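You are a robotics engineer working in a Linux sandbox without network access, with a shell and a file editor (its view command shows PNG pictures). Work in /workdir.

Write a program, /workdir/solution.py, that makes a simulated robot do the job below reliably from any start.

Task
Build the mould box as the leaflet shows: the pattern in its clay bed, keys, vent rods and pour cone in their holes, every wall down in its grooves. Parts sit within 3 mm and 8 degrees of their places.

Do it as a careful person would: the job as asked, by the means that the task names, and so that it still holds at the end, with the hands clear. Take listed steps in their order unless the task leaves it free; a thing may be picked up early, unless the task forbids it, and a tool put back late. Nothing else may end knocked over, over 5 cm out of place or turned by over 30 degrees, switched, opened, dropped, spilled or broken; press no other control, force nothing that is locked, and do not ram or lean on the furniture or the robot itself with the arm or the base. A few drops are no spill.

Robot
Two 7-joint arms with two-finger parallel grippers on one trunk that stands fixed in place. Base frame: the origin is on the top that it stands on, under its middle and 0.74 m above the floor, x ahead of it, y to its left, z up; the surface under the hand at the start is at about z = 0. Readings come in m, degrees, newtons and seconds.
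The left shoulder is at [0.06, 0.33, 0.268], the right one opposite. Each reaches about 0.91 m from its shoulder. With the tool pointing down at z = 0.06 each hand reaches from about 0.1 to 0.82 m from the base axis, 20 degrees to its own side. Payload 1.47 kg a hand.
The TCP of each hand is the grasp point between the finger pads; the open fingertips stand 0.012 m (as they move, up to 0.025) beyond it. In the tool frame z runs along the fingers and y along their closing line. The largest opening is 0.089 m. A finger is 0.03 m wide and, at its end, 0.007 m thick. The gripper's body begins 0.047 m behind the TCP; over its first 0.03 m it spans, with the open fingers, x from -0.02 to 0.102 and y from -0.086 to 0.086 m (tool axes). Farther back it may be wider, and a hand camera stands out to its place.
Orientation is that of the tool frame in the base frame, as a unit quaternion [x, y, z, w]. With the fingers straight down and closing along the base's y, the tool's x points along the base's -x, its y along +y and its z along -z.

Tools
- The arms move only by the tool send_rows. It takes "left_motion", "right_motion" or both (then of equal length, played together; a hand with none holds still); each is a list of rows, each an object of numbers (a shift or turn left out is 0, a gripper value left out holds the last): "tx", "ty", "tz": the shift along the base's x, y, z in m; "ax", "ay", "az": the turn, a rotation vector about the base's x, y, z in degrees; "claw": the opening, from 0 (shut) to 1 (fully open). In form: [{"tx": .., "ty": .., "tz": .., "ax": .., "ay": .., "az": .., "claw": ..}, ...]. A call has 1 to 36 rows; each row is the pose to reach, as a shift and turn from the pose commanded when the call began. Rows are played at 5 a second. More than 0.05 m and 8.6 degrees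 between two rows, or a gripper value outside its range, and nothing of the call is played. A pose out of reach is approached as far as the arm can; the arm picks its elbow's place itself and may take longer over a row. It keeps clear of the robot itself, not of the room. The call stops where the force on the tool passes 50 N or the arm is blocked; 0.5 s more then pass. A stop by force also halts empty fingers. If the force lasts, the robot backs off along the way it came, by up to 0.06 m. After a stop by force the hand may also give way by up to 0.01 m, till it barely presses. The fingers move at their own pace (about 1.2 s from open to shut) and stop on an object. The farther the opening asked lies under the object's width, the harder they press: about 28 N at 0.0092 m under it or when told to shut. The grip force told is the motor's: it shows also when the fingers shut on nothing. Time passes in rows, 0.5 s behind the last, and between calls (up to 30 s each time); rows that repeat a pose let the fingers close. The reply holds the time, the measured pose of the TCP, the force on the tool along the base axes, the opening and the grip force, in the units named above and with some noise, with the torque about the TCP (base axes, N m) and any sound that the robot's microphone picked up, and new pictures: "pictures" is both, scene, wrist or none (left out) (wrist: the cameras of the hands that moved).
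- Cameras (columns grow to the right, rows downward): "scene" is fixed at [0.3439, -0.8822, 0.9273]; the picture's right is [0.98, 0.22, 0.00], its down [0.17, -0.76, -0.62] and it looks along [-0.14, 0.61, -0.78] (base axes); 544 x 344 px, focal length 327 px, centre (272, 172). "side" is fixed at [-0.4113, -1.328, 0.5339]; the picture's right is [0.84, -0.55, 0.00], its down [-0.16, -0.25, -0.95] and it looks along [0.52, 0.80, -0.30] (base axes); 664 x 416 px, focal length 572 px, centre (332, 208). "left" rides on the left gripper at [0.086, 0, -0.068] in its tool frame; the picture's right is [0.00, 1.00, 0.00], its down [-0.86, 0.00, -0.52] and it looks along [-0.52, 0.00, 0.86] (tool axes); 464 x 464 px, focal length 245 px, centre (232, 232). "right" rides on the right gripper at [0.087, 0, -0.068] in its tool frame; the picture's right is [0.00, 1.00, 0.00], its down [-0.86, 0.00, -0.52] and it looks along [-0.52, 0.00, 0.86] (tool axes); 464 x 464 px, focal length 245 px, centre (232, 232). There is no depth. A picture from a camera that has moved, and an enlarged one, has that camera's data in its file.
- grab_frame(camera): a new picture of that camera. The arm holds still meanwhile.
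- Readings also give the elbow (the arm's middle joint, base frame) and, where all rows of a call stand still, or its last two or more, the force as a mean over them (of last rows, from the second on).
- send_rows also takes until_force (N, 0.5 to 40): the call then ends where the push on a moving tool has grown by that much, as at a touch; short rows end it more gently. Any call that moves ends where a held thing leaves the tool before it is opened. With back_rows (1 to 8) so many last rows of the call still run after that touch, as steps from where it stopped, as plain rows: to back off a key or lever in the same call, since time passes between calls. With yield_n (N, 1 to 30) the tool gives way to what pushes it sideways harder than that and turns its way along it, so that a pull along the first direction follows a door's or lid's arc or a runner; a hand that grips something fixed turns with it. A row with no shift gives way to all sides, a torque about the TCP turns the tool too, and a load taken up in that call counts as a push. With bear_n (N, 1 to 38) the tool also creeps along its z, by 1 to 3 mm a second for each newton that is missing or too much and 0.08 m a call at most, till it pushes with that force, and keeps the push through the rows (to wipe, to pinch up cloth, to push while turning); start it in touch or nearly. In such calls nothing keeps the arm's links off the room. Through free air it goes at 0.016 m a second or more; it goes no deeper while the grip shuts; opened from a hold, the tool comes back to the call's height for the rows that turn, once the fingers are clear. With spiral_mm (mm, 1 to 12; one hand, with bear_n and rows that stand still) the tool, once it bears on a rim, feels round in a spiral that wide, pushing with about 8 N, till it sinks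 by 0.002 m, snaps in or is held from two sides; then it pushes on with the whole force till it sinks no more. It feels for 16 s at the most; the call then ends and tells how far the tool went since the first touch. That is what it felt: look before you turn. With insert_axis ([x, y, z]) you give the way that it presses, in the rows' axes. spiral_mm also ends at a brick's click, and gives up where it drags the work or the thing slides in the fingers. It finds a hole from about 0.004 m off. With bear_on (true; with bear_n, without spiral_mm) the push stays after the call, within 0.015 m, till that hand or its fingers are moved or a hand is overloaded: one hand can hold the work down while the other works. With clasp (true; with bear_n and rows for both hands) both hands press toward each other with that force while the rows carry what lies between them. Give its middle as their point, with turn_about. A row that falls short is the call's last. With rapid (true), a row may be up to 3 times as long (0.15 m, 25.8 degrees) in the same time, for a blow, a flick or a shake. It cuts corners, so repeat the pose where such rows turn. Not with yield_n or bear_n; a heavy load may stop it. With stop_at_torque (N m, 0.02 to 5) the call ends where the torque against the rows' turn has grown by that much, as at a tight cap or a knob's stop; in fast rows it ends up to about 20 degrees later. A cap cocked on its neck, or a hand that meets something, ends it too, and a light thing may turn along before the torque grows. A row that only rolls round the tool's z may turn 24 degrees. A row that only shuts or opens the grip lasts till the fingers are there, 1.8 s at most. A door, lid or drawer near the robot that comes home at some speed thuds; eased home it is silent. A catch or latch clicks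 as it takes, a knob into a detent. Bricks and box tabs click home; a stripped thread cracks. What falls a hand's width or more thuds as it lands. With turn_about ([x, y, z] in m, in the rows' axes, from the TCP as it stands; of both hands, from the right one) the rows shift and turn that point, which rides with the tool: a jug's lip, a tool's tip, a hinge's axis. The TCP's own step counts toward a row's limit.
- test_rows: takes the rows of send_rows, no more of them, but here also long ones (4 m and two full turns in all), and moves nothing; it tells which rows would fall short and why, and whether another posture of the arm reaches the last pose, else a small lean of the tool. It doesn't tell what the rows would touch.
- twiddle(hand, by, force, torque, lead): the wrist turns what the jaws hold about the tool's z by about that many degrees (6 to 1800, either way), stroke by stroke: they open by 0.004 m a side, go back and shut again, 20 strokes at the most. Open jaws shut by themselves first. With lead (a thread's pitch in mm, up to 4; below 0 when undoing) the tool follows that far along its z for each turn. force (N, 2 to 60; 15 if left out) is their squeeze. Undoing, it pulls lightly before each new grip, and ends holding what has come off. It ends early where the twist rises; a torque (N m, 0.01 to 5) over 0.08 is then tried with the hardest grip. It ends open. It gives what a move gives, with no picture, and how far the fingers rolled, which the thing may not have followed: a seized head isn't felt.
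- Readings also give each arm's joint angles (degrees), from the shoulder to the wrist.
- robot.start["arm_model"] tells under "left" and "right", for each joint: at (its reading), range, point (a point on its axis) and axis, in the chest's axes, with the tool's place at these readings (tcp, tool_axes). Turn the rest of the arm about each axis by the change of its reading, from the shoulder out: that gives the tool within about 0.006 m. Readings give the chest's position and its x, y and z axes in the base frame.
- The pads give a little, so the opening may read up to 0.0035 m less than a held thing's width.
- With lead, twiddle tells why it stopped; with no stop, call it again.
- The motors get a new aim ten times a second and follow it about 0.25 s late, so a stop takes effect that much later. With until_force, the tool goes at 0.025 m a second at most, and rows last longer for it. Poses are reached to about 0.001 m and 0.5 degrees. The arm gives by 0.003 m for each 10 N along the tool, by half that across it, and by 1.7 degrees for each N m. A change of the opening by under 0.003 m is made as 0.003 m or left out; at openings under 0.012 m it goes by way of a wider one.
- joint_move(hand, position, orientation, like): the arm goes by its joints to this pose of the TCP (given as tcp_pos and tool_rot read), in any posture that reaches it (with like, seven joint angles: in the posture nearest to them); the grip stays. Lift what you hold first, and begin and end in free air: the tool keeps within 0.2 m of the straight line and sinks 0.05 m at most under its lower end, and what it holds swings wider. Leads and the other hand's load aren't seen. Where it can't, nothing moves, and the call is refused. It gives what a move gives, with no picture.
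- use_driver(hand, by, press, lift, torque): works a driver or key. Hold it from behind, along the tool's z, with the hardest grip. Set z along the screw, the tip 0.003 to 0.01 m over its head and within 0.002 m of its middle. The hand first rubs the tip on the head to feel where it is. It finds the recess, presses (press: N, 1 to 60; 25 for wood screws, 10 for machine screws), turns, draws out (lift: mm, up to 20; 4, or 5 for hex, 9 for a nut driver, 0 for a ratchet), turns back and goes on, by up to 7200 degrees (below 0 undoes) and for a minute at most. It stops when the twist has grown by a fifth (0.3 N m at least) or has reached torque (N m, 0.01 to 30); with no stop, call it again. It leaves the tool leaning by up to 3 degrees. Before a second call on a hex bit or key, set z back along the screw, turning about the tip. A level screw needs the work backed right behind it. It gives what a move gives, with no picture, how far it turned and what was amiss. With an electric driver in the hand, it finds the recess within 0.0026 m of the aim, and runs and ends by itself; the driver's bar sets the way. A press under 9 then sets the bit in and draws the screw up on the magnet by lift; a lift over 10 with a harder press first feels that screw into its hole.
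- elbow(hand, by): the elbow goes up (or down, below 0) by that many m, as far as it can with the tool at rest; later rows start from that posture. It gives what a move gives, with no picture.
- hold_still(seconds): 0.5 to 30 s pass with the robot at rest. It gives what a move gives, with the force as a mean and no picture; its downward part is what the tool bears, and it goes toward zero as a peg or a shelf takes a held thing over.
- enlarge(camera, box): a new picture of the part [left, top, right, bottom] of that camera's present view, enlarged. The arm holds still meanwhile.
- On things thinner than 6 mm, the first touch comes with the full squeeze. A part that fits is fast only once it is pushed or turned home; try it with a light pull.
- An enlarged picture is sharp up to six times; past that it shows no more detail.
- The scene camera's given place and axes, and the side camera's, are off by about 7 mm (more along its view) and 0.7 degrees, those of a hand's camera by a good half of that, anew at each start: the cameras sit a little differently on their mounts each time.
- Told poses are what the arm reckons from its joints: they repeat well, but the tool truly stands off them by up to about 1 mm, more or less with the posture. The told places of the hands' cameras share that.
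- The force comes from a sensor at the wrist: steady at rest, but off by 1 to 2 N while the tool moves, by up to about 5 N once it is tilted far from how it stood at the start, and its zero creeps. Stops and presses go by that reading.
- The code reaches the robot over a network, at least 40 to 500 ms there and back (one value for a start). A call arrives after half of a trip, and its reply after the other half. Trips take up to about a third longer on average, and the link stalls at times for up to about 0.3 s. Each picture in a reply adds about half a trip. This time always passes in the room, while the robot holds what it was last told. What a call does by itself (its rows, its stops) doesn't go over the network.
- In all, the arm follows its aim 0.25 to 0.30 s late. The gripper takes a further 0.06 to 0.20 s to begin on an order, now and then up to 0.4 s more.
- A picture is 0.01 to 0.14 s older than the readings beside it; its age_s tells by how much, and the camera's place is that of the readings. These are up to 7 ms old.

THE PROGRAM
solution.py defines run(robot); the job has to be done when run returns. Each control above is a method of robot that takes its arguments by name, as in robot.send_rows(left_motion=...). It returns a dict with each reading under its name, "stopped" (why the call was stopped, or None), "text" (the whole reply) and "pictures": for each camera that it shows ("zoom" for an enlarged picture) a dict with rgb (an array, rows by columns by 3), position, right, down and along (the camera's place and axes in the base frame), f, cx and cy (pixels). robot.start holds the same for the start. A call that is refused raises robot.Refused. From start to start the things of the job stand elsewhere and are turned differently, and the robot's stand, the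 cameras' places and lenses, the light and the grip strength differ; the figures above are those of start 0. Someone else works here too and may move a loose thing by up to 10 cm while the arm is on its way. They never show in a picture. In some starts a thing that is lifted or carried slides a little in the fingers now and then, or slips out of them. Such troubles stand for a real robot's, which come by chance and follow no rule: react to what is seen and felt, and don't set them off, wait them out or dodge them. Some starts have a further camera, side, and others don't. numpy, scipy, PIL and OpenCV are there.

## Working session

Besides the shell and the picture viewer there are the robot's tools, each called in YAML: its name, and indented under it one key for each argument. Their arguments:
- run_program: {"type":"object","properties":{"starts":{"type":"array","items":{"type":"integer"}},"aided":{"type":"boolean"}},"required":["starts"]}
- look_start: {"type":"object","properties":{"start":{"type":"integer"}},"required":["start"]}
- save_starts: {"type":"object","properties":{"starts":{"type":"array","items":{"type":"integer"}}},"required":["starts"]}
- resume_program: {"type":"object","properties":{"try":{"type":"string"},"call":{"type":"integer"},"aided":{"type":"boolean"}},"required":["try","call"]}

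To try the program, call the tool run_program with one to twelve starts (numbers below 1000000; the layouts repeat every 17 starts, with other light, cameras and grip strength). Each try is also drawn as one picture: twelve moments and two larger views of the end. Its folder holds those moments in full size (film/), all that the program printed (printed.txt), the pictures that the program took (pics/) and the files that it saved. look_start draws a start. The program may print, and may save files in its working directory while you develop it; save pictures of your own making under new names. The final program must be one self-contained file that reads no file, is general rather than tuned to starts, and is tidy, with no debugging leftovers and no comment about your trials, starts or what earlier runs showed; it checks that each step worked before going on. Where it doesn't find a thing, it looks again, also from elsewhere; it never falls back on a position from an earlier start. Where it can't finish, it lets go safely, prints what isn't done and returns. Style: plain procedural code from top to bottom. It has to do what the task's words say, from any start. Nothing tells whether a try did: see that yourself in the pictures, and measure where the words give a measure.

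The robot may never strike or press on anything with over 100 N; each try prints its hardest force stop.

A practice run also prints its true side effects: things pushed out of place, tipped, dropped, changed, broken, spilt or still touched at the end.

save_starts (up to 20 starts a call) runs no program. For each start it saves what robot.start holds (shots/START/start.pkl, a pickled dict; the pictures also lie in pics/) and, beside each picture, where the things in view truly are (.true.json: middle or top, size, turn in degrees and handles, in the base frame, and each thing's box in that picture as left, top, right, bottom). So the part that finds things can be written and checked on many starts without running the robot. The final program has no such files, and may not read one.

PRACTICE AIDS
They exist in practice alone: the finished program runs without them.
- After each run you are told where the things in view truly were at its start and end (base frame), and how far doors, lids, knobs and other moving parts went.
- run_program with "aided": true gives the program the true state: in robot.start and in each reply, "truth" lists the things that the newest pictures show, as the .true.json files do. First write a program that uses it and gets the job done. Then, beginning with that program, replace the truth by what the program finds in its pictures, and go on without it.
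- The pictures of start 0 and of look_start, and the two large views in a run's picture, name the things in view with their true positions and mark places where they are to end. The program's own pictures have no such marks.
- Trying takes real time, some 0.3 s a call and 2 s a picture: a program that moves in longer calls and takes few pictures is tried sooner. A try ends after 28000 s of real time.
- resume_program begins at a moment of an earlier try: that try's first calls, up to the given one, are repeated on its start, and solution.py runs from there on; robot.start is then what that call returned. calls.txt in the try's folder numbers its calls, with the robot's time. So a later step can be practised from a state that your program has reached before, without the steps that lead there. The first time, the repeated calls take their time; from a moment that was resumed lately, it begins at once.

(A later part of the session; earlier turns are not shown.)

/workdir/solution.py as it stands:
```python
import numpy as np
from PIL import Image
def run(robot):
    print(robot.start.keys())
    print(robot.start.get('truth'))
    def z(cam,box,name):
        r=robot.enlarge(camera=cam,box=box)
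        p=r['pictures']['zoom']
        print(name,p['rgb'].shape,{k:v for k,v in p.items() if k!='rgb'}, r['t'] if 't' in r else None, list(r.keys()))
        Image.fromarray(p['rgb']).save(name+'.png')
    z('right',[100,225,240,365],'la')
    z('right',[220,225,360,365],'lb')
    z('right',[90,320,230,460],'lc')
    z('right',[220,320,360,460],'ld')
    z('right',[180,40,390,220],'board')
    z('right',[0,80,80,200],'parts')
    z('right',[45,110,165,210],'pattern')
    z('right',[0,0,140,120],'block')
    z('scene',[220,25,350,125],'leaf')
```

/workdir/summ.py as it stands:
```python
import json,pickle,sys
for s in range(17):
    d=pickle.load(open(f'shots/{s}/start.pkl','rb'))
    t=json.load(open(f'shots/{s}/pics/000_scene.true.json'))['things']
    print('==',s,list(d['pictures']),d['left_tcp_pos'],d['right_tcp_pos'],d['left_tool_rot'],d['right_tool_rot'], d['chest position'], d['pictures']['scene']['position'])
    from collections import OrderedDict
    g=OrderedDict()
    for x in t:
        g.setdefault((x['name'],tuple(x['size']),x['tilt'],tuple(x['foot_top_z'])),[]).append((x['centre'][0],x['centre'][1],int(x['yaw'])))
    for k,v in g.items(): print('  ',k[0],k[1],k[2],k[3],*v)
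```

View /workdir/view/leaf.png

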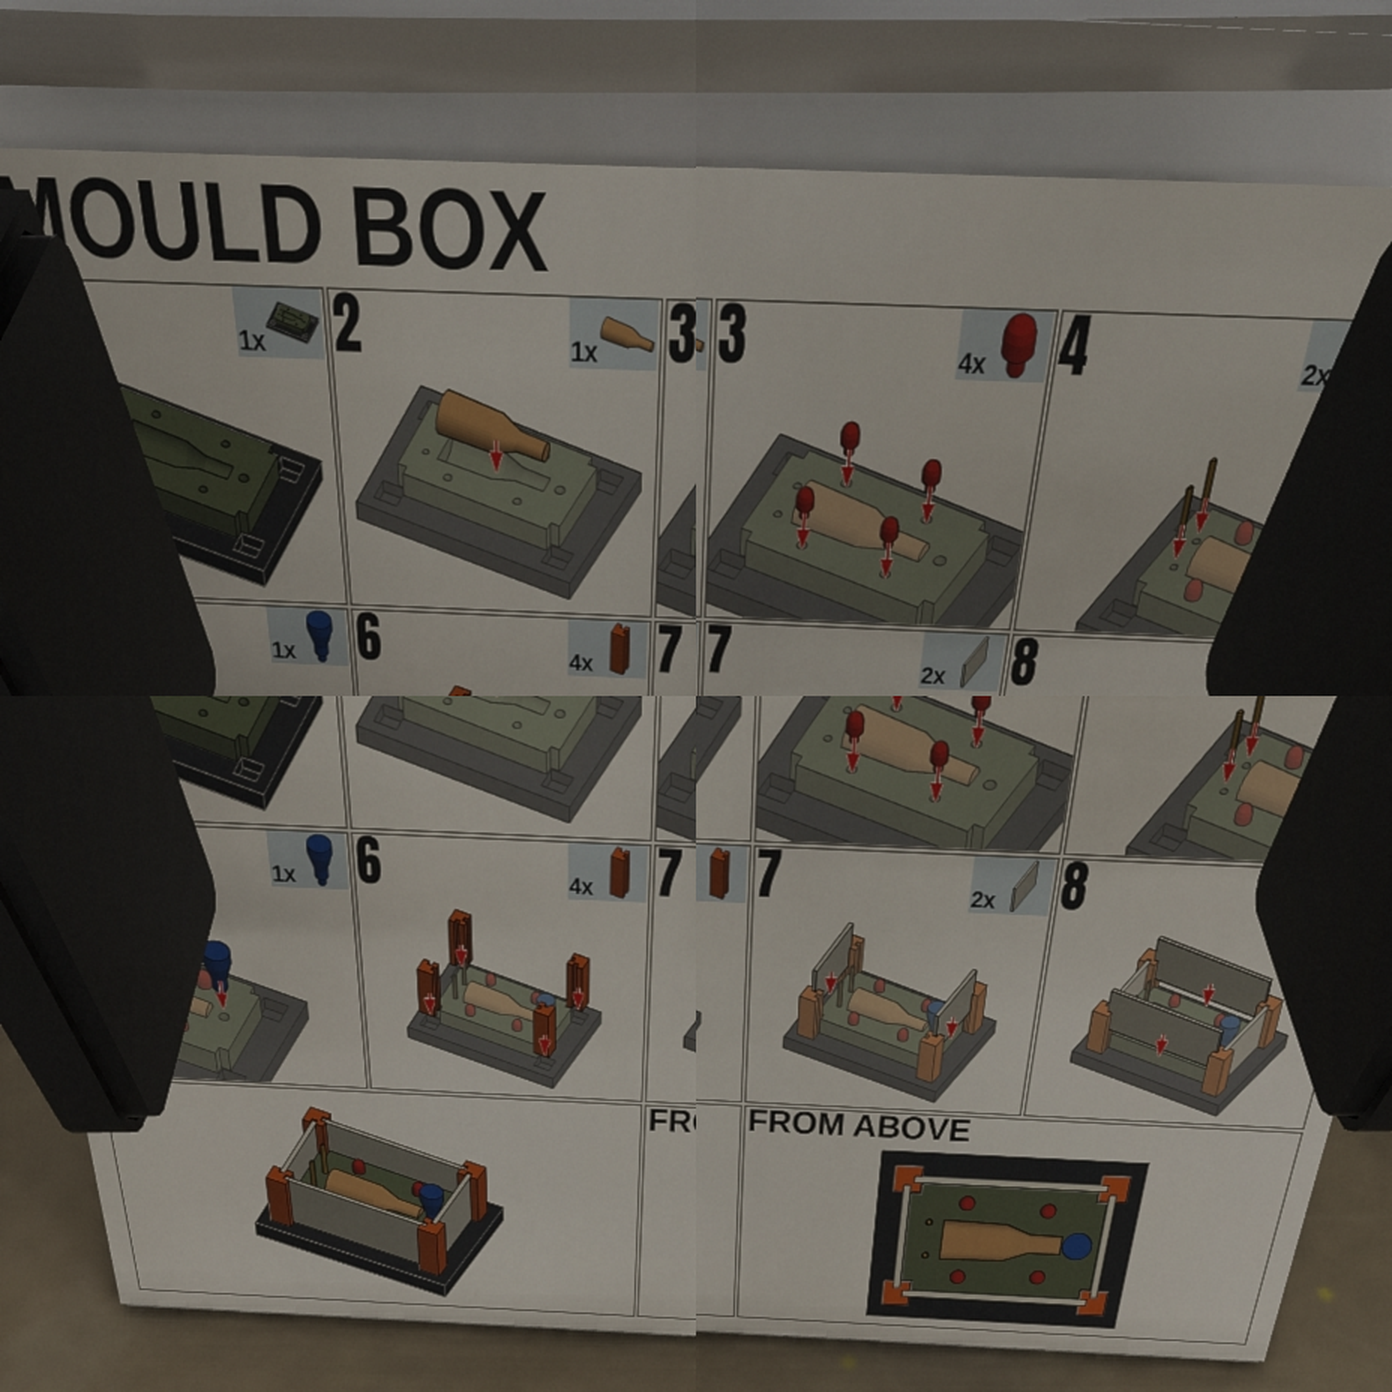

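View /workdir/view/parts.png

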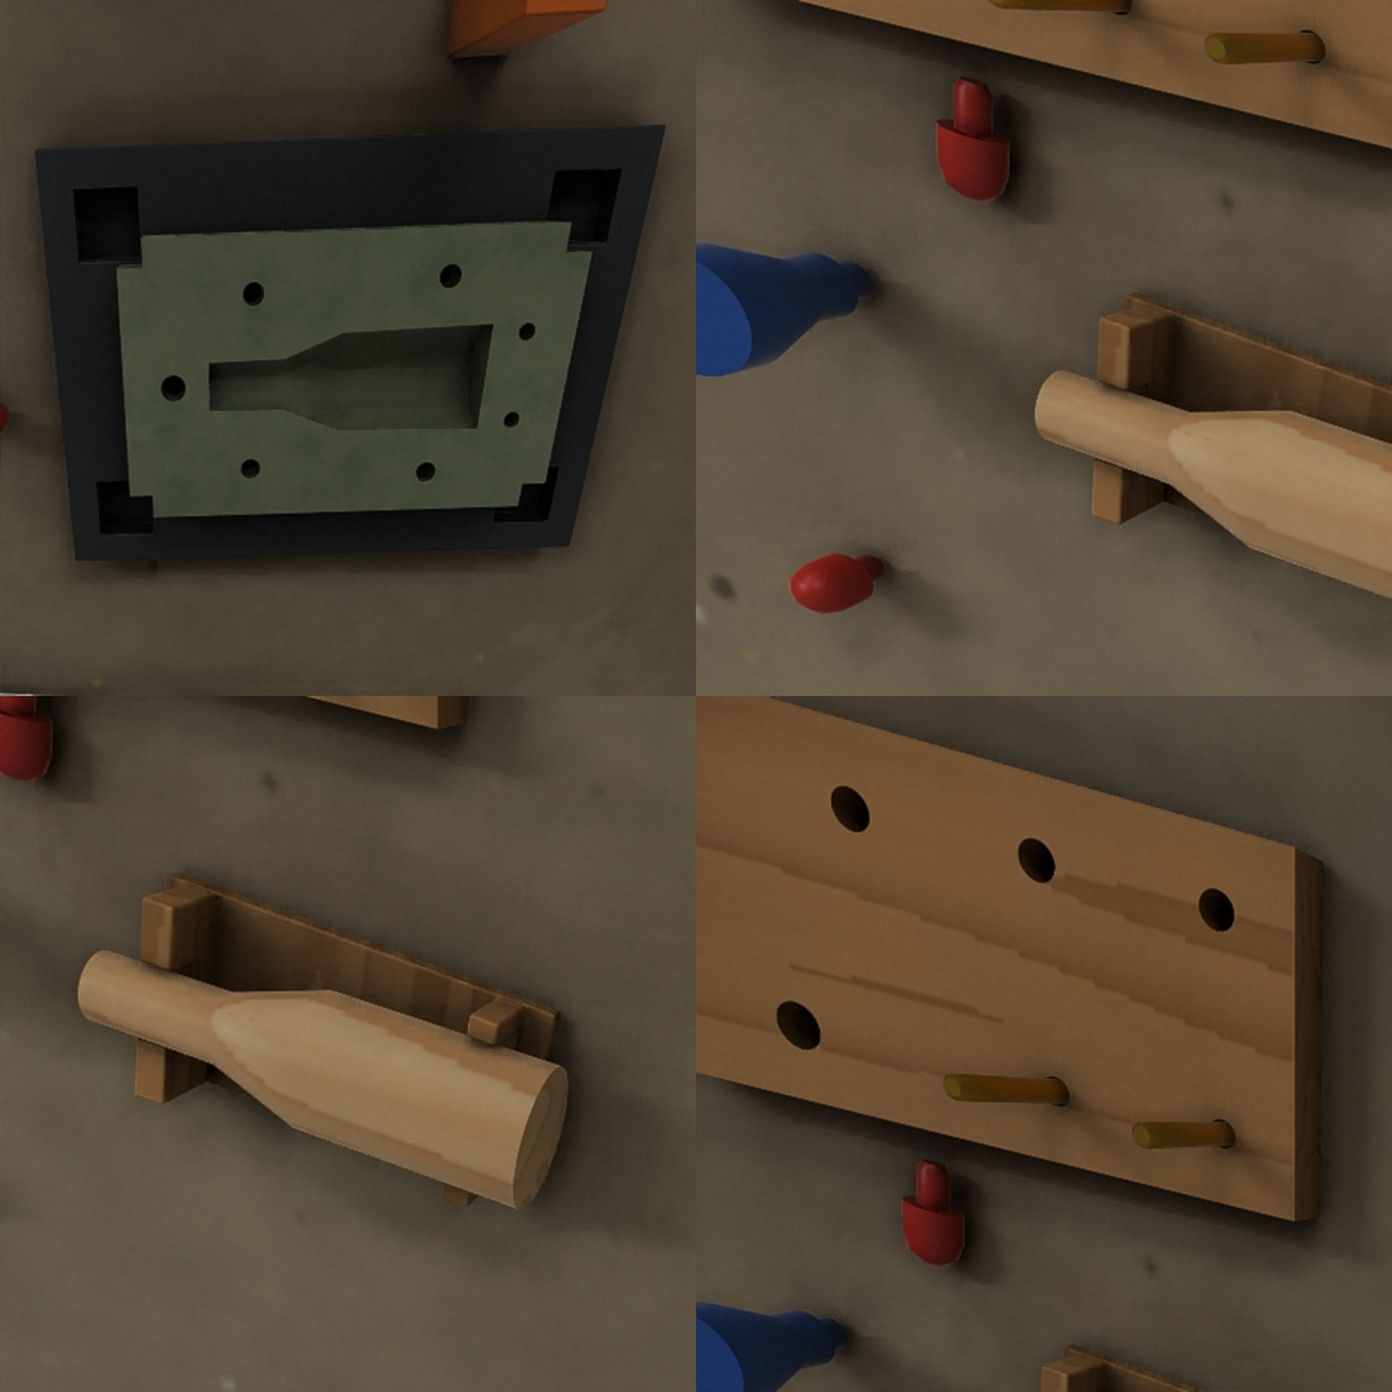

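View /workdir/runs/002_start1/film.png

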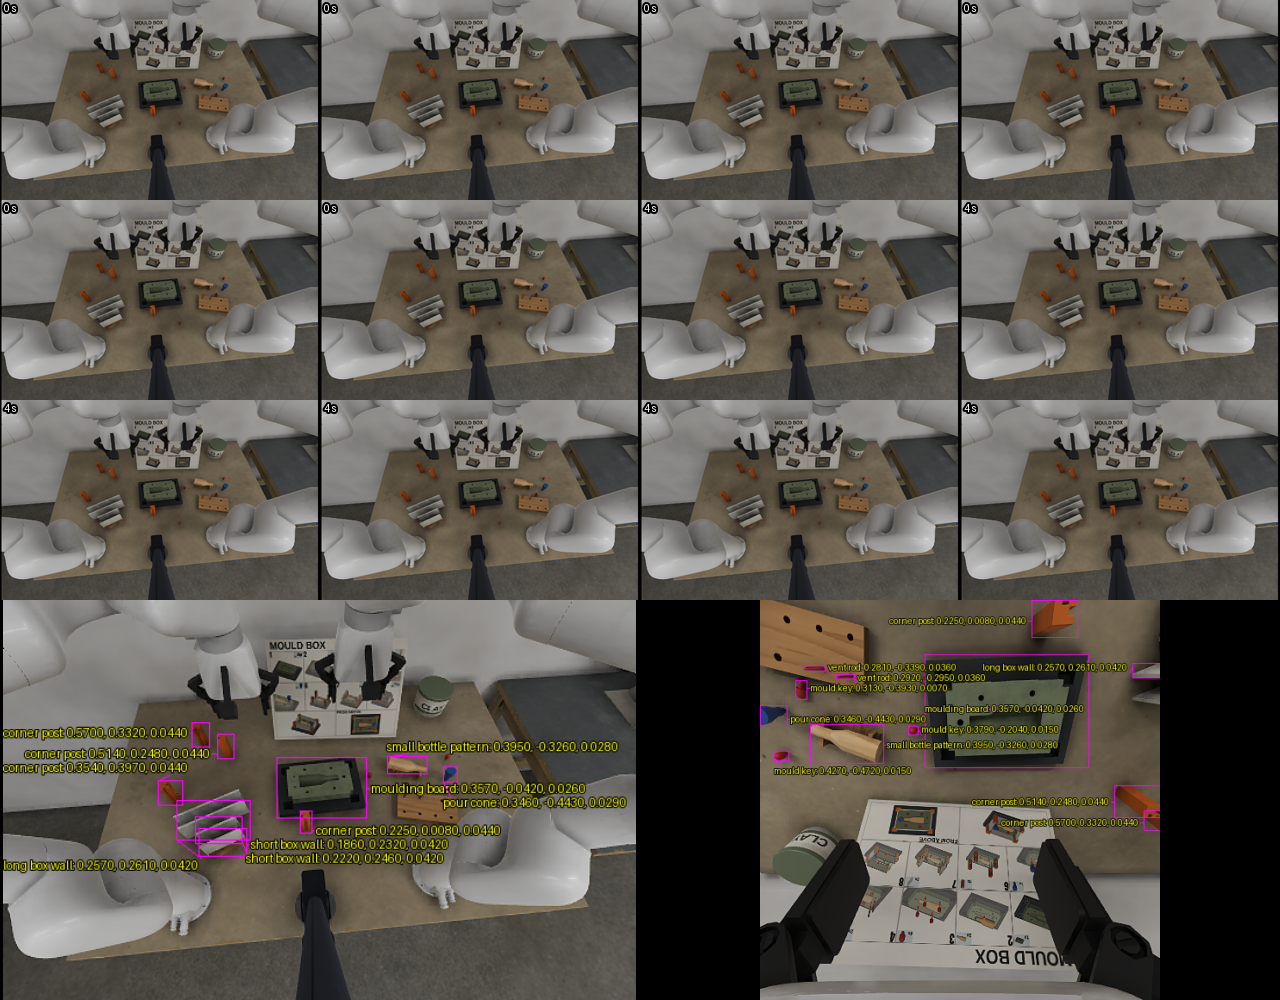

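```bash
cd /workdir
cat > explib.py <<'E'
import numpy as np, pickle, time
from scipy.spatial.transform import Rotation as Rot
R0=np.diag([-1.,1,-1])
def Rz(a): return Rot.from_euler('z',a,degrees=True).as_matrix()
def Ry(a): return Rot.from_euler('y',a,degrees=True).as_matrix()
def Rx(a): return Rot.from_euler('x',a,degrees=True).as_matrix()
ST={}
LOG=[]
def upd(r):
    for k,v in r.items():
        if k.startswith('left_') or k.startswith('right_') or k=='t': ST[k]=v
    return r
def pose(h): return np.array(ST[h+'_tcp_pos']),Rot.from_quat(ST[h+'_tool_rot']).as_matrix()
def rows(h,p,R,claw=None,step=0.04,rv=None):
    p0,Rc=pose(h)
    d=np.array(p)-p0
    if rv is None: rv=Rot.from_matrix(R@Rc.T).as_rotvec(degrees=True)
    n=max(1,int(np.ceil(max(np.linalg.norm(d)/step,np.linalg.norm(rv)/8))))
    out=[]
    for i in range(1,n+1):
        f=i/n
        r=dict(zip(('tx','ty','tz','ax','ay','az'),map(float,np.r_[d*f,rv*f])))
        if claw is not None: r['claw']=claw
        out.append(r)
    return out
def go(robot,h,p,R,claw=None,step=0.04,**kw):
    rs=rows(h,p,R,claw,step)
    r=upd(robot.send_rows(**{h+'_motion':rs},**kw))
    p1,R1=pose(h)
    print('go',h,np.round(p,4),'err',np.round((p1-p)*1000,1),np.round(Rot.from_matrix(R1@R.T).as_rotvec(degrees=True),2),r['stopped'],ST[h+'_joint angles'],ST['t'])
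    return r
def snap(robot,h,tag,box=None):
    r=robot.grab_frame(camera=h) if box is None else robot.enlarge(camera=h,box=[int(b) for b in box])
    p=list(r['pictures'].values())[0]
    LOG.append(dict(tag=tag,pic=p,st=dict(ST),hand=h,truth=r.get('truth')))
    return p
def zoom_at(robot,h,tag,pic,pt,size):
    d=np.array(pt)-pic['position']; z=d@pic['along']
    u=pic['cx']+pic['f']*(d@pic['right'])/z; v=pic['cy']+pic['f']*(d@pic['down'])/z
    u=np.clip(u-size/2,0,464-size); v=np.clip(v-size/2,0,464-size)
    return snap(robot,h,tag,[round(u),round(v),round(u)+size,round(v)+size])
def save(): pickle.dump(LOG,open('log.pkl','wb'))
E
cat explib.py > solution.py; cat >> solution.py <<'E'
def run(robot):
    upd(robot.start); T=robot.start['truth']
    g=lambda n:[t for t in T if t['name']==n]
    b=np.array(g('moulding board')[0]['centre']); b[2]=0.052
    r=go(robot,'left',[0.25,0.55,0.33],R0); print(r['text']); print(list(r))
    h='right'
    t=robot.test_rows(right_motion=[{'tx':0.1},{'tx':0.6},{'az':170},{'az':340}]); print(t)
    t=robot.test_rows(right_motion=[{'tx':0.1}]); print(t)
    for yaw,dz,back in [(0,0.09,0.03),(60,0.09,0.03),(120,0.09,0.03),(60,0.14,0.06),(0,0.14,0.08),(-60,0.09,0.03),(-120,0.09,0.03),(-90,0.14,0.08)]:
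        R=Rz(yaw)@R0
        go(robot,h,b+[0,0,dz]-R[:,0]*back,R)
        p=snap(robot,h,f'board{yaw}')
    go(robot,h,b+[0.05,0,0.14],R0)
    p=snap(robot,h,'boardtop')
    for dy in (-0.1,0.1):
        for dx in (-0.06,0.06):
            q=b+[dx,dy,-0.025]
            go(robot,h,[q[0]+0.086,q[1],0.14],R0)
            p=snap(robot,h,'corner')
            zoom_at(robot,h,'cornerz',p,q,140)
    go(robot,h,[0.35,-0.4,0.2],R0)
    for c in (1,0.4,0.17,0):
        r=upd(robot.send_rows(right_motion=[{'claw':c}])); print(ST['right_gripper_width'],ST['t'])
        snap(robot,h,f'fingers{c}')
        if c<0.5: snap(robot,h,f'fingersz{c}',[132,220,332,420])
    for n in ('mould key','pour cone','vent rod','small bottle pattern'):
        q=np.array(g(n)[0 if n!='mould key' else 1]['centre'])
        go(robot,h,[q[0]+0.02,q[1],0.2],R0,claw=1)
        for back,z in ((0.02,0.11),(0.086,0.11)):
            go(robot,h,[q[0]+back,q[1],z],R0,claw=1)
            p=snap(robot,h,n); zoom_at(robot,h,n+'z',p,q,240 if 'patt' in n else 120)
        go(robot,h,[q[0]+0.02,q[1],0.2],R0,claw=1)
    go(robot,h,[0.25,-0.55,0.33],R0)
    h='left'
    q=np.array(g('corner post')[0]['centre'])
    for yaw,back in ((0,0.086),(0,0.0),(90,0.0),(-90,0.0)):
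        R=Rz(yaw)@R0
        go(robot,h,np.array([q[0],q[1],0.14])-R[:,0]*back,R)
        p=snap(robot,h,'post'); zoom_at(robot,h,'postz',p,q+[0,0,0.02],160)
    q=np.array(g('short box wall')[1]['centre'])
    for yaw,back in ((-58,0.086),(-58,0.0),(32,0.0),(32,0.1)):
        R=Rz(yaw)@R0
        go(robot,h,np.array([q[0],q[1],0.16])-R[:,0]*back,R)
        p=snap(robot,h,'wall')
    save()
E
```

```text
(no output)
```

run_program:
  starts: [9]
  aided: true

```text
start 9: the program ran to its end; ended at 125 s after 98 calls; force stops 0; side effects: none; picture: runs/003_start9/film.png
truly, at the start (base frame, m): moulding board middle [0.352, -0.061, 0.026], turned -87.0 degrees; small bottle pattern middle [0.457, -0.282, 0.028], turned -157.0 degrees; mould key middle [0.285, 0.128, 0.015], turned -44.0 degrees; mould key middle [0.229, -0.186, 0.015], turned -13.0 degrees; mould key middle [0.126, -0.209, 0.015], turned 140.0 degrees; mould key middle [0.172, -0.185, 0.015], turned -98.0 degrees; vent rod middle [0.328, -0.292, 0.036], turned -89.0 degrees; vent rod middle [0.329, -0.337, 0.036], turned -89.0 degrees; pour cone middle [0.383, -0.254, 0.029], turned -169.0 degrees; corner post middle [0.358, 0.12, 0.044], turned 145.0 degrees; corner post middle [0.496, 0.04, 0.044], turned -85.0 degrees; corner post middle [0.59, 0.254, 0.044], turned 44.0 degrees; corner post middle [0.609, 0.173, 0.044], turned 19.0 degrees; short box wall middle [0.317, 0.216, 0.042], turned -58.0 degrees; short box wall middle [0.349, 0.236, 0.042], turned -58.0 degrees; long box wall middle [0.381, 0.257, 0.042], turned -58.0 degrees
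truly, at the end (base frame, m): moulding board middle [0.352, -0.061, 0.026], turned -87.0 degrees; small bottle pattern middle [0.457, -0.282, 0.028], turned -157.0 degrees; mould key middle [0.285, 0.128, 0.015], turned -44.0 degrees; mould key middle [0.229, -0.186, 0.015], turned -13.0 degrees; mould key middle [0.172, -0.185, 0.015], turned -98.0 degrees; vent rod middle [0.328, -0.292, 0.036], turned -89.0 degrees; vent rod middle [0.329, -0.337, 0.036], turned -89.0 degrees; pour cone middle [0.383, -0.254, 0.029], turned -169.0 degrees; corner post middle [0.358, 0.12, 0.044], turned 145.0 degrees; corner post middle [0.496, 0.04, 0.044], turned -85.0 degrees; corner post middle [0.59, 0.254, 0.044], turned 44.0 degrees; corner post middle [0.609, 0.173, 0.044], turned 19.0 degrees; short box wall middle [0.317, 0.216, 0.042], turned -58.0 degrees; short box wall middle [0.349, 0.236, 0.042], turned -58.0 degrees; long box wall middle [0.381, 0.257, 0.042], turned -58.0 degrees; long box wall middle [0.413, 0.277, 0.042], turned -58.0 degrees
 -113.5] 70.3
go right [ 0.469 -0.254  0.11 ] err [ 0.6 -0.5 -0.4] [0.11 0.   0.  ] None [109.8, -83.7, -78.1, 130.9, -77.4, 94.7, -118.2] 72.7
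go right [ 0.403 -0.254  0.2  ] err [-1.3 -0.1  0.4] [ 0.11 -0.34  0.  ] None [104.3, -81.0, -61.2, 136.6, -62.7, 102.1, -113.9] 75.3
go right [ 0.348 -0.292  0.2  ] err [0.3 0.3 0.5] [-0.23  0.34 -0.11] None [93.4, -86.7, -55.2, 145.5, -58.4, 106.3, -115.4] 76.7
go right [ 0.348 -0.292  0.11 ] err [ 0.5  0.1 -0.2] [ 0.23  0.   -0.11] None [87.9, -92.4, -70.7, 154.4, -73.4, 100.2, -116.5] 78.2
go right [ 0.414 -0.292  0.11 ] err [-0.1 -0.1 -0.6] [-0.46  0.34  0.  ] None [97.7, -89.3, -74.2, 142.2, -76.9, 99.5, -119.1] 80.6
go right [ 0.348 -0.292  0.2  ] err [-0.   0.3  0.3] [ 0.11 -0.57 -0.11] None [93.0, -87.8, -54.8, 146.3, -59.0, 106.4, -115.3] 83.1
go right [ 0.477 -0.282  0.2  ] err [-0.2 -0.3 -0.1] [0.   0.11 0.11] None [109.4, -80.1, -66.5, 123.3, -68.2, 103.5, -122.6] 84.8
go right [ 0.477 -0.282  0.11 ] err [0.1 0.4 0.6] [0.11 0.   0.  ] None [106.9, -85.7, -77.4, 130.0, -78.5, 96.7, -121.9] 86.4
go right [ 0.543 -0.282  0.11 ] err [ 0.2 -0.7 -0.6] [0.11 0.11 0.11] None [115.9, -84.2, -80.2, 116.2, -80.3, 96.3, -127.0] 88.7
go right [ 0.477 -0.282  0.2  ] err [-0.6  0.6 -0.1] [ 0.11 -0.23  0.  ] None [109.2, -80.1, -66.4, 123.8, -68.3, 103.3, -122.4] 91.3
go right [ 0.25 -0.55  0.33] err [1.  0.5 0.2] [-0.34  0.11  0.11] None [68.1, -93.2, -33.1, 123.3, -53.2, 137.1, -154.1] 95.0
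go left [0.444 0.12  0.14 ] err [-0.5 -0.3 -0.3] [0.23 0.23 0.11] None [124.5, -39.4, -87.8, 128.2, -45.4, 63.0, -117.6] 98.5
go left [0.358 0.12  0.14 ] err [-0.2  0.2  0.6] [-0.11 -0.34  0.  ] None [110.3, -41.8, -70.8, 143.1, -45.6, 62.1, -109.4] 101.2
go left [0.358 0.12  0.14 ] err [ 0.5 -0.3  0.5] [-0.   -0.32 -0.16] None [95.6, -24.7, -59.2, 144.9, -27.6, 51.5, -33.3] 105.6
go left [0.358 0.12  0.14 ] err [-0.5  0.2 -0.3] [ 0.41 -0.41 -0.  ] None [142.7, -115.6, -58.9, 137.9, -86.3, 129.6, -175.5] 113.1
go left [0.3946 0.1631 0.16  ] err [ 0.4  0.  -0.3] [-0.21 -0.14  0.1 ] None [127.0, -97.2, -64.1, 135.1, -76.4, 112.9, -154.7] 116.9
go left [0.349 0.236 0.16 ] err [ 0.6 -0.2  0.3] [-0.36  0.07  0.1 ] None [109.3, -100.2, -60.5, 147.1, -70.0, 114.0, -159.8] 118.9
go left [0.349 0.236 0.16 ] err [ 0.3 -0.1 -0.1] [ 0.16  0.28 -0.09] None [102.4, -86.8, -62.9, 147.9, -64.8, 101.4, -74.5] 122.7
go left [0.4338 0.289  0.16  ] err [ 0.1  0.3 -0.3] [-0.14  0.08 -0.31] None [102.6, -87.3, -67.5, 135.0, -71.7, 103.6, -87.8] 124.8
```

```bash
cd /workdir; head -c 7500 runs/003_start9/printed.txt | cut -c1-900; cat > sheet.py <<'E'
import pickle,sys,numpy as np,cv2
from PIL import Image
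def sheet(ims,labels,cols,name,size=464,gain=1.0):
    out=[]
    for im,l in zip(ims,labels):
        im=np.clip(cv2.resize(im,(size,size),interpolation=cv2.INTER_AREA if size<im.shape[0] else cv2.INTER_CUBIC)*gain,0,255).astype(np.uint8)
        cv2.putText(im,str(l),(4,16),0,0.55,(255,255,0),1,cv2.LINE_AA); out.append(im)
    while len(out)%cols: out.append(out[0]*0)
    Image.fromarray(np.vstack([np.hstack(out[i:i+cols]) for i in range(0,len(out),cols)])).save(name)
if __name__=='__main__':
    L=pickle.load(open(sys.argv[1],'rb'))
    idx=eval(sys.argv[2])
    sheet([L[i]['pic']['rgb'] for i in idx],[f"{i} {L[i]['tag']}" for i in idx],int(sys.argv[3]),'view/s.png',int(sys.argv[4]) if len(sys.argv)>4 else 464,float(sys.argv[5]) if len(sys.argv)>5 else 1.0)
E
python3 -c "
import pickle
L=pickle.load(open('runs/003_start9/log.pkl','rb'));print([(i,l['tag']) for i,l in enumerate(L)])"
python3 sheet.py runs/003_start9/log.pkl "[0,1,8,10,12,14,17,21,22]" 3 464 1.3
```

```text
go left [0.25 0.55 0.33] err [-0.2 -0.1 -0.5] [-0.23  0.    0.  ] None [52.0, -82.5, -39.4, 125.7, -48.5, 123.0, -165.9] 2.8
t: 2.8
left_tcp_pos: [0.2498, 0.5499, 0.3295]
left_tool_rot: [0.0, 1.0, -0.002, 0.0]
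left_ft_force: [-0.4, -0.2, -0.3]
left_moment: [0.04, -0.07, 0.01]
left_gripper_width: 0.0888
left_gripper_force: 0.0
left_joint angles: [52.0, -82.5, -39.4, 125.7, -48.5, 123.0, -165.9]
left_elbow: [-0.089, 0.575, 0.3462]
right_tcp_pos: [0.3713, -0.1236, 0.3472]
right_tool_rot: [-0.001, 1.0, 0.0, 0.0]
right_ft_force: [-0.1, 0.0, -0.1]
right_moment: [0.01, -0.02, 0.0]
right_gripper_width: 0.0888
right_gripper_force: 0.1
right_joint angles: [60.5, -22.1, -21.6, 117.5, -8.0, 83.3, -138.8]
right_elbow: [0.045, -0.396, 0.558]
left joints allow a turn about the tool's z of: [40.0, -360.0]
chest position: [0.0, -0.0001, 0.268]
chest axes: [[1.0, 0.0001, 0.0], [-0.0001, 1.0, 0.0], [0.0, 0.0, 1.0]]
['stopped', 'text', 't', 'left_tcp_pos', 'left_tool_rot', 'left_ft_force', 'left_moment', 'left_gripper_width', 'left_gripper_force', 'left_joint angles', 'left_elbow', 'right_tcp_pos', 'right_tool_rot', 'right_ft_force', 'right_moment', 'right_gripper_width', 'right_gripper_force', 'right_joint angles', 'right_elbow', "left joints allow a turn about the tool's z of", 'chest position', 'chest axes', 'truth', 'pictures']
{'stopped': None, 'text': 'right hand would fall short: row 2, 3, 4 (row 2: the arm is stretched; short by 0.308 m and 0.0 degrees; another posture of the arm reaches the last pose)', 'right hand would fall short': 'row 2, 3, 4 (row 2: the arm is stretched; short by 0.308 m and 0.0 degrees; another posture of the arm reaches the last pose)', 'truth': [{'name': 'moulding board', 'centre': [0.352, -0.061, 0.026], 'size': [0.256, 0.18, 0.052], 'yaw': -87.0, 'tilt': 0, 'foot_top_z': [0.0, 0.052]}, {'name': 'small bottle pattern', 'centre': [0.457, -0.282, 0.028], 'size': [0.042, 0.042, 0.118], 'yaw': -157.0, 'tilt': 90, 'foot_top_z': [0.007, 0.049]}, {'name': 'mould key',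 'centre': [0.285, 0.128, 0.015], 'size': [0.015, 0.015, 0.029], 'yaw': -44.0, 'tilt': 0, 'foot_top_z': [0.0, 0.029]}, {'name': 'mould key', 'centre': [0.229, -0.186, 0.015], 'size': [0.015, 0.015, 0.029], 'yaw': -13.0, 'til
{'stopped': None, 'text': 'every row is in reach', 'every row is in reach': '', 'truth': [{'name': 'moulding board', 'centre': [0.352, -0.061, 0.026], 'size': [0.256, 0.18, 0.052], 'yaw': -87.0, 'tilt': 0, 'foot_top_z': [0.0, 0.052]}, {'name': 'small bottle pattern', 'centre': [0.457, -0.282, 0.028], 'size': [0.042, 0.042, 0.118], 'yaw': -157.0, 'tilt': 90, 'foot_top_z': [0.007, 0.049]}, {'name': 'mould key', 'centre': [0.285, 0.128, 0.015], 'size': [0.015, 0.015, 0.029], 'yaw': -44.0, 'tilt': 0, 'foot_top_z': [0.0, 0.029]}, {'name': 'mould key', 'centre': [0.229, -0.186, 0.015], 'size': [0.015, 0.015, 0.029], 'yaw': -13.0, 'tilt': 0, 'foot_top_z': [0.0, 0.029]}, {'name': 'mould key', 'centre': [0.126, -0.209, 0.015], 'size': [0.015, 0.015, 0.029], 'yaw': 140.0, 'tilt': 0, 'foot_top_z': [0.0, 0.029]}, {'name': 'mould key', 'centre': [0.172, -0.185, 0.015], 'size': [0.015, 0.015, 0.029], 
go right [ 0.382 -0.061  0.142] err [-0.3 -0.5 -0.2] [-0.11  0.11  0.11] None [61.6, -2.9, -21.7, 135.2, -1.5, 47.7, -139.1] 5.6
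go right [ 0.367 -0.035  0.142] err [0.2 0.6 0.8] [ 0.26  0.02 -0.1 ] None [140.7, -64.5, -79.6, 128.3, -63.7, 81.8, -150.4] 10.3
go right [ 0.337 -0.035  0.142] err [11.9 -0.4 -0.7] [  0.17   0.3  -23.84] None [157.4, -111.6, -60.1, 128.8, -89.4, 126.0, -175.5] 13.0
go right [ 0.382 -0.009  0.192] err [-0.5  0.6  0.5] [-0.36 -0.07  0.  ] None [157.5, -89.9, -64.2, 116.4, -77.8, 113.2, -143.6] 15.6
go right [ 0.432 -0.061  0.192] err [ 0.5  0.  -0.6] [ 0.    0.11 -0.11] None [147.8, -88.1, -65.6, 115.7, -76.9, 111.0, -93.5] 18.6
go right [ 0.367 -0.087  0.142] err [ 0.2 -0.4  0.1] [-0.17 -0.3   0.16] None [137.0, -89.2, -70.3, 133.6, -75.9, 103.8, -27.8] 21.6
go right [ 0.337 -0.087  0.142] err [-0.5 -0.1  0.2] [-0.1  -0.06 -0.16] None [134.2, -84.1, -70.6, 138.2, -71.5, 98.3, 35.0] 24.7
go right [ 0.352 -0.141  0.192] err [ 0.5 -0.1  0.7] [ 0.65  0.   -0.  ] None [127.7, -88.7, -60.5, 137.1, -66.6, 107.9, -1.0] 26.9
go right [ 0.402 -0.061  0.192] err [-0.3  0.1
[(0, 'board0'), (1, 'board60'), (2, 'board120'), (3, 'board60'), (4, 'board0'), (5, 'board-60'), (6, 'board-120'), (7, 'board-90'), (8, 'boardtop'), (9, 'corner'), (10, 'cornerz'), (11, 'corner'), (12, 'cornerz'), (13, 'corner'), (14, 'cornerz'), (15, 'corner'), (16, 'cornerz'), (17, 'fingers1'), (18, 'fingers0.4'), (19, 'fingersz0.4'), (20, 'fingers0.17'), (21, 'fingersz0.17'), (22, 'fingers0'), (23, 'fingersz0'), (24, 'mould key'), (25, 'mould keyz'), (26, 'mould key'), (27, 'mould keyz'), (28, 'pour cone'), (29, 'pour conez'), (30, 'pour cone'), (31, 'pour conez'), (32, 'vent rod'), (33, 'vent rodz'), (34, 'vent rod'), (35, 'vent rodz'), (36, 'small bottle pattern'), (37, 'small bottle patternz'), (38, 'small bottle pattern'), (39, 'small bottle patternz'), (40, 'post'), (41, 'postz'), (42, 'post'), (43, 'postz'),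 (44, 'post'), (45, 'postz'), (46, 'post'), (47, 'postz'), (48, 'wall'), (49, 'wall'), (50, 'wall'), (51, 'wall')]
```

View /workdir/view/s.png

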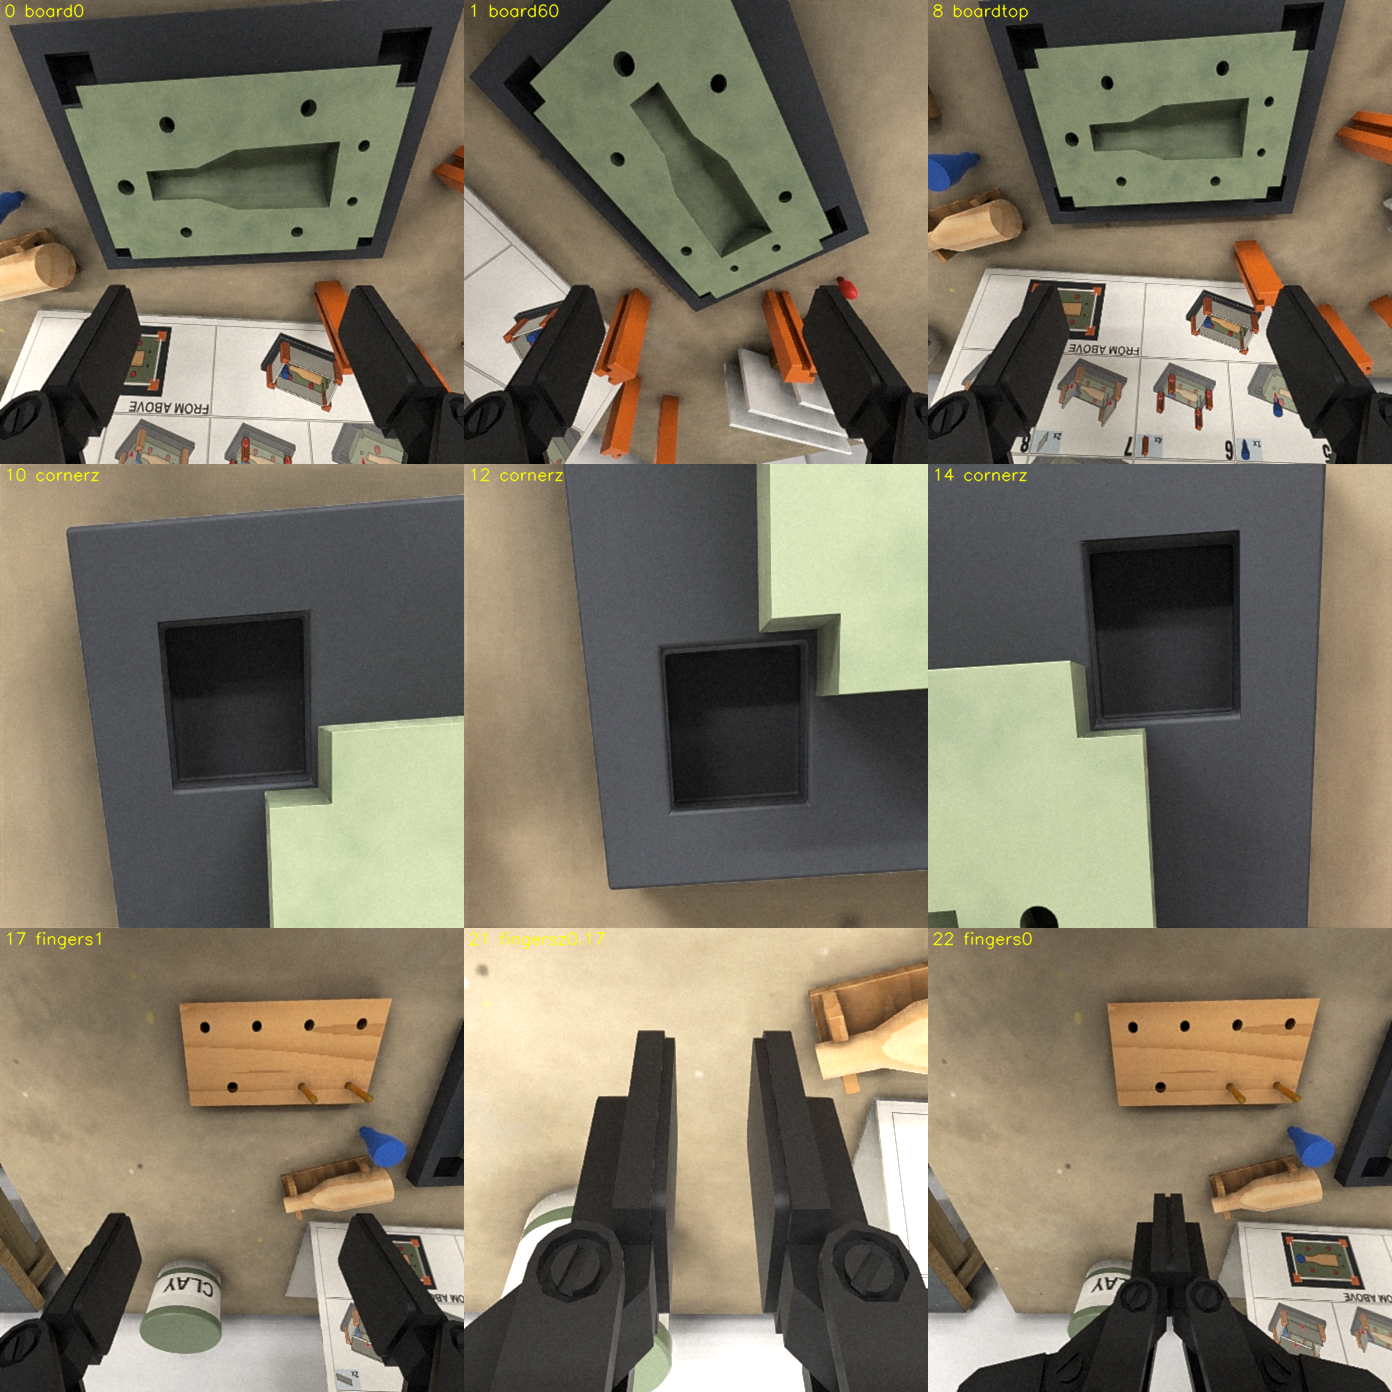

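```bash
cd /workdir; python3 sheet.py runs/003_start9/log.pkl "[25,29,33,39,41,43,45,47,48,49,50,51]" 4 400 1.15
```

```text
(no output)
```

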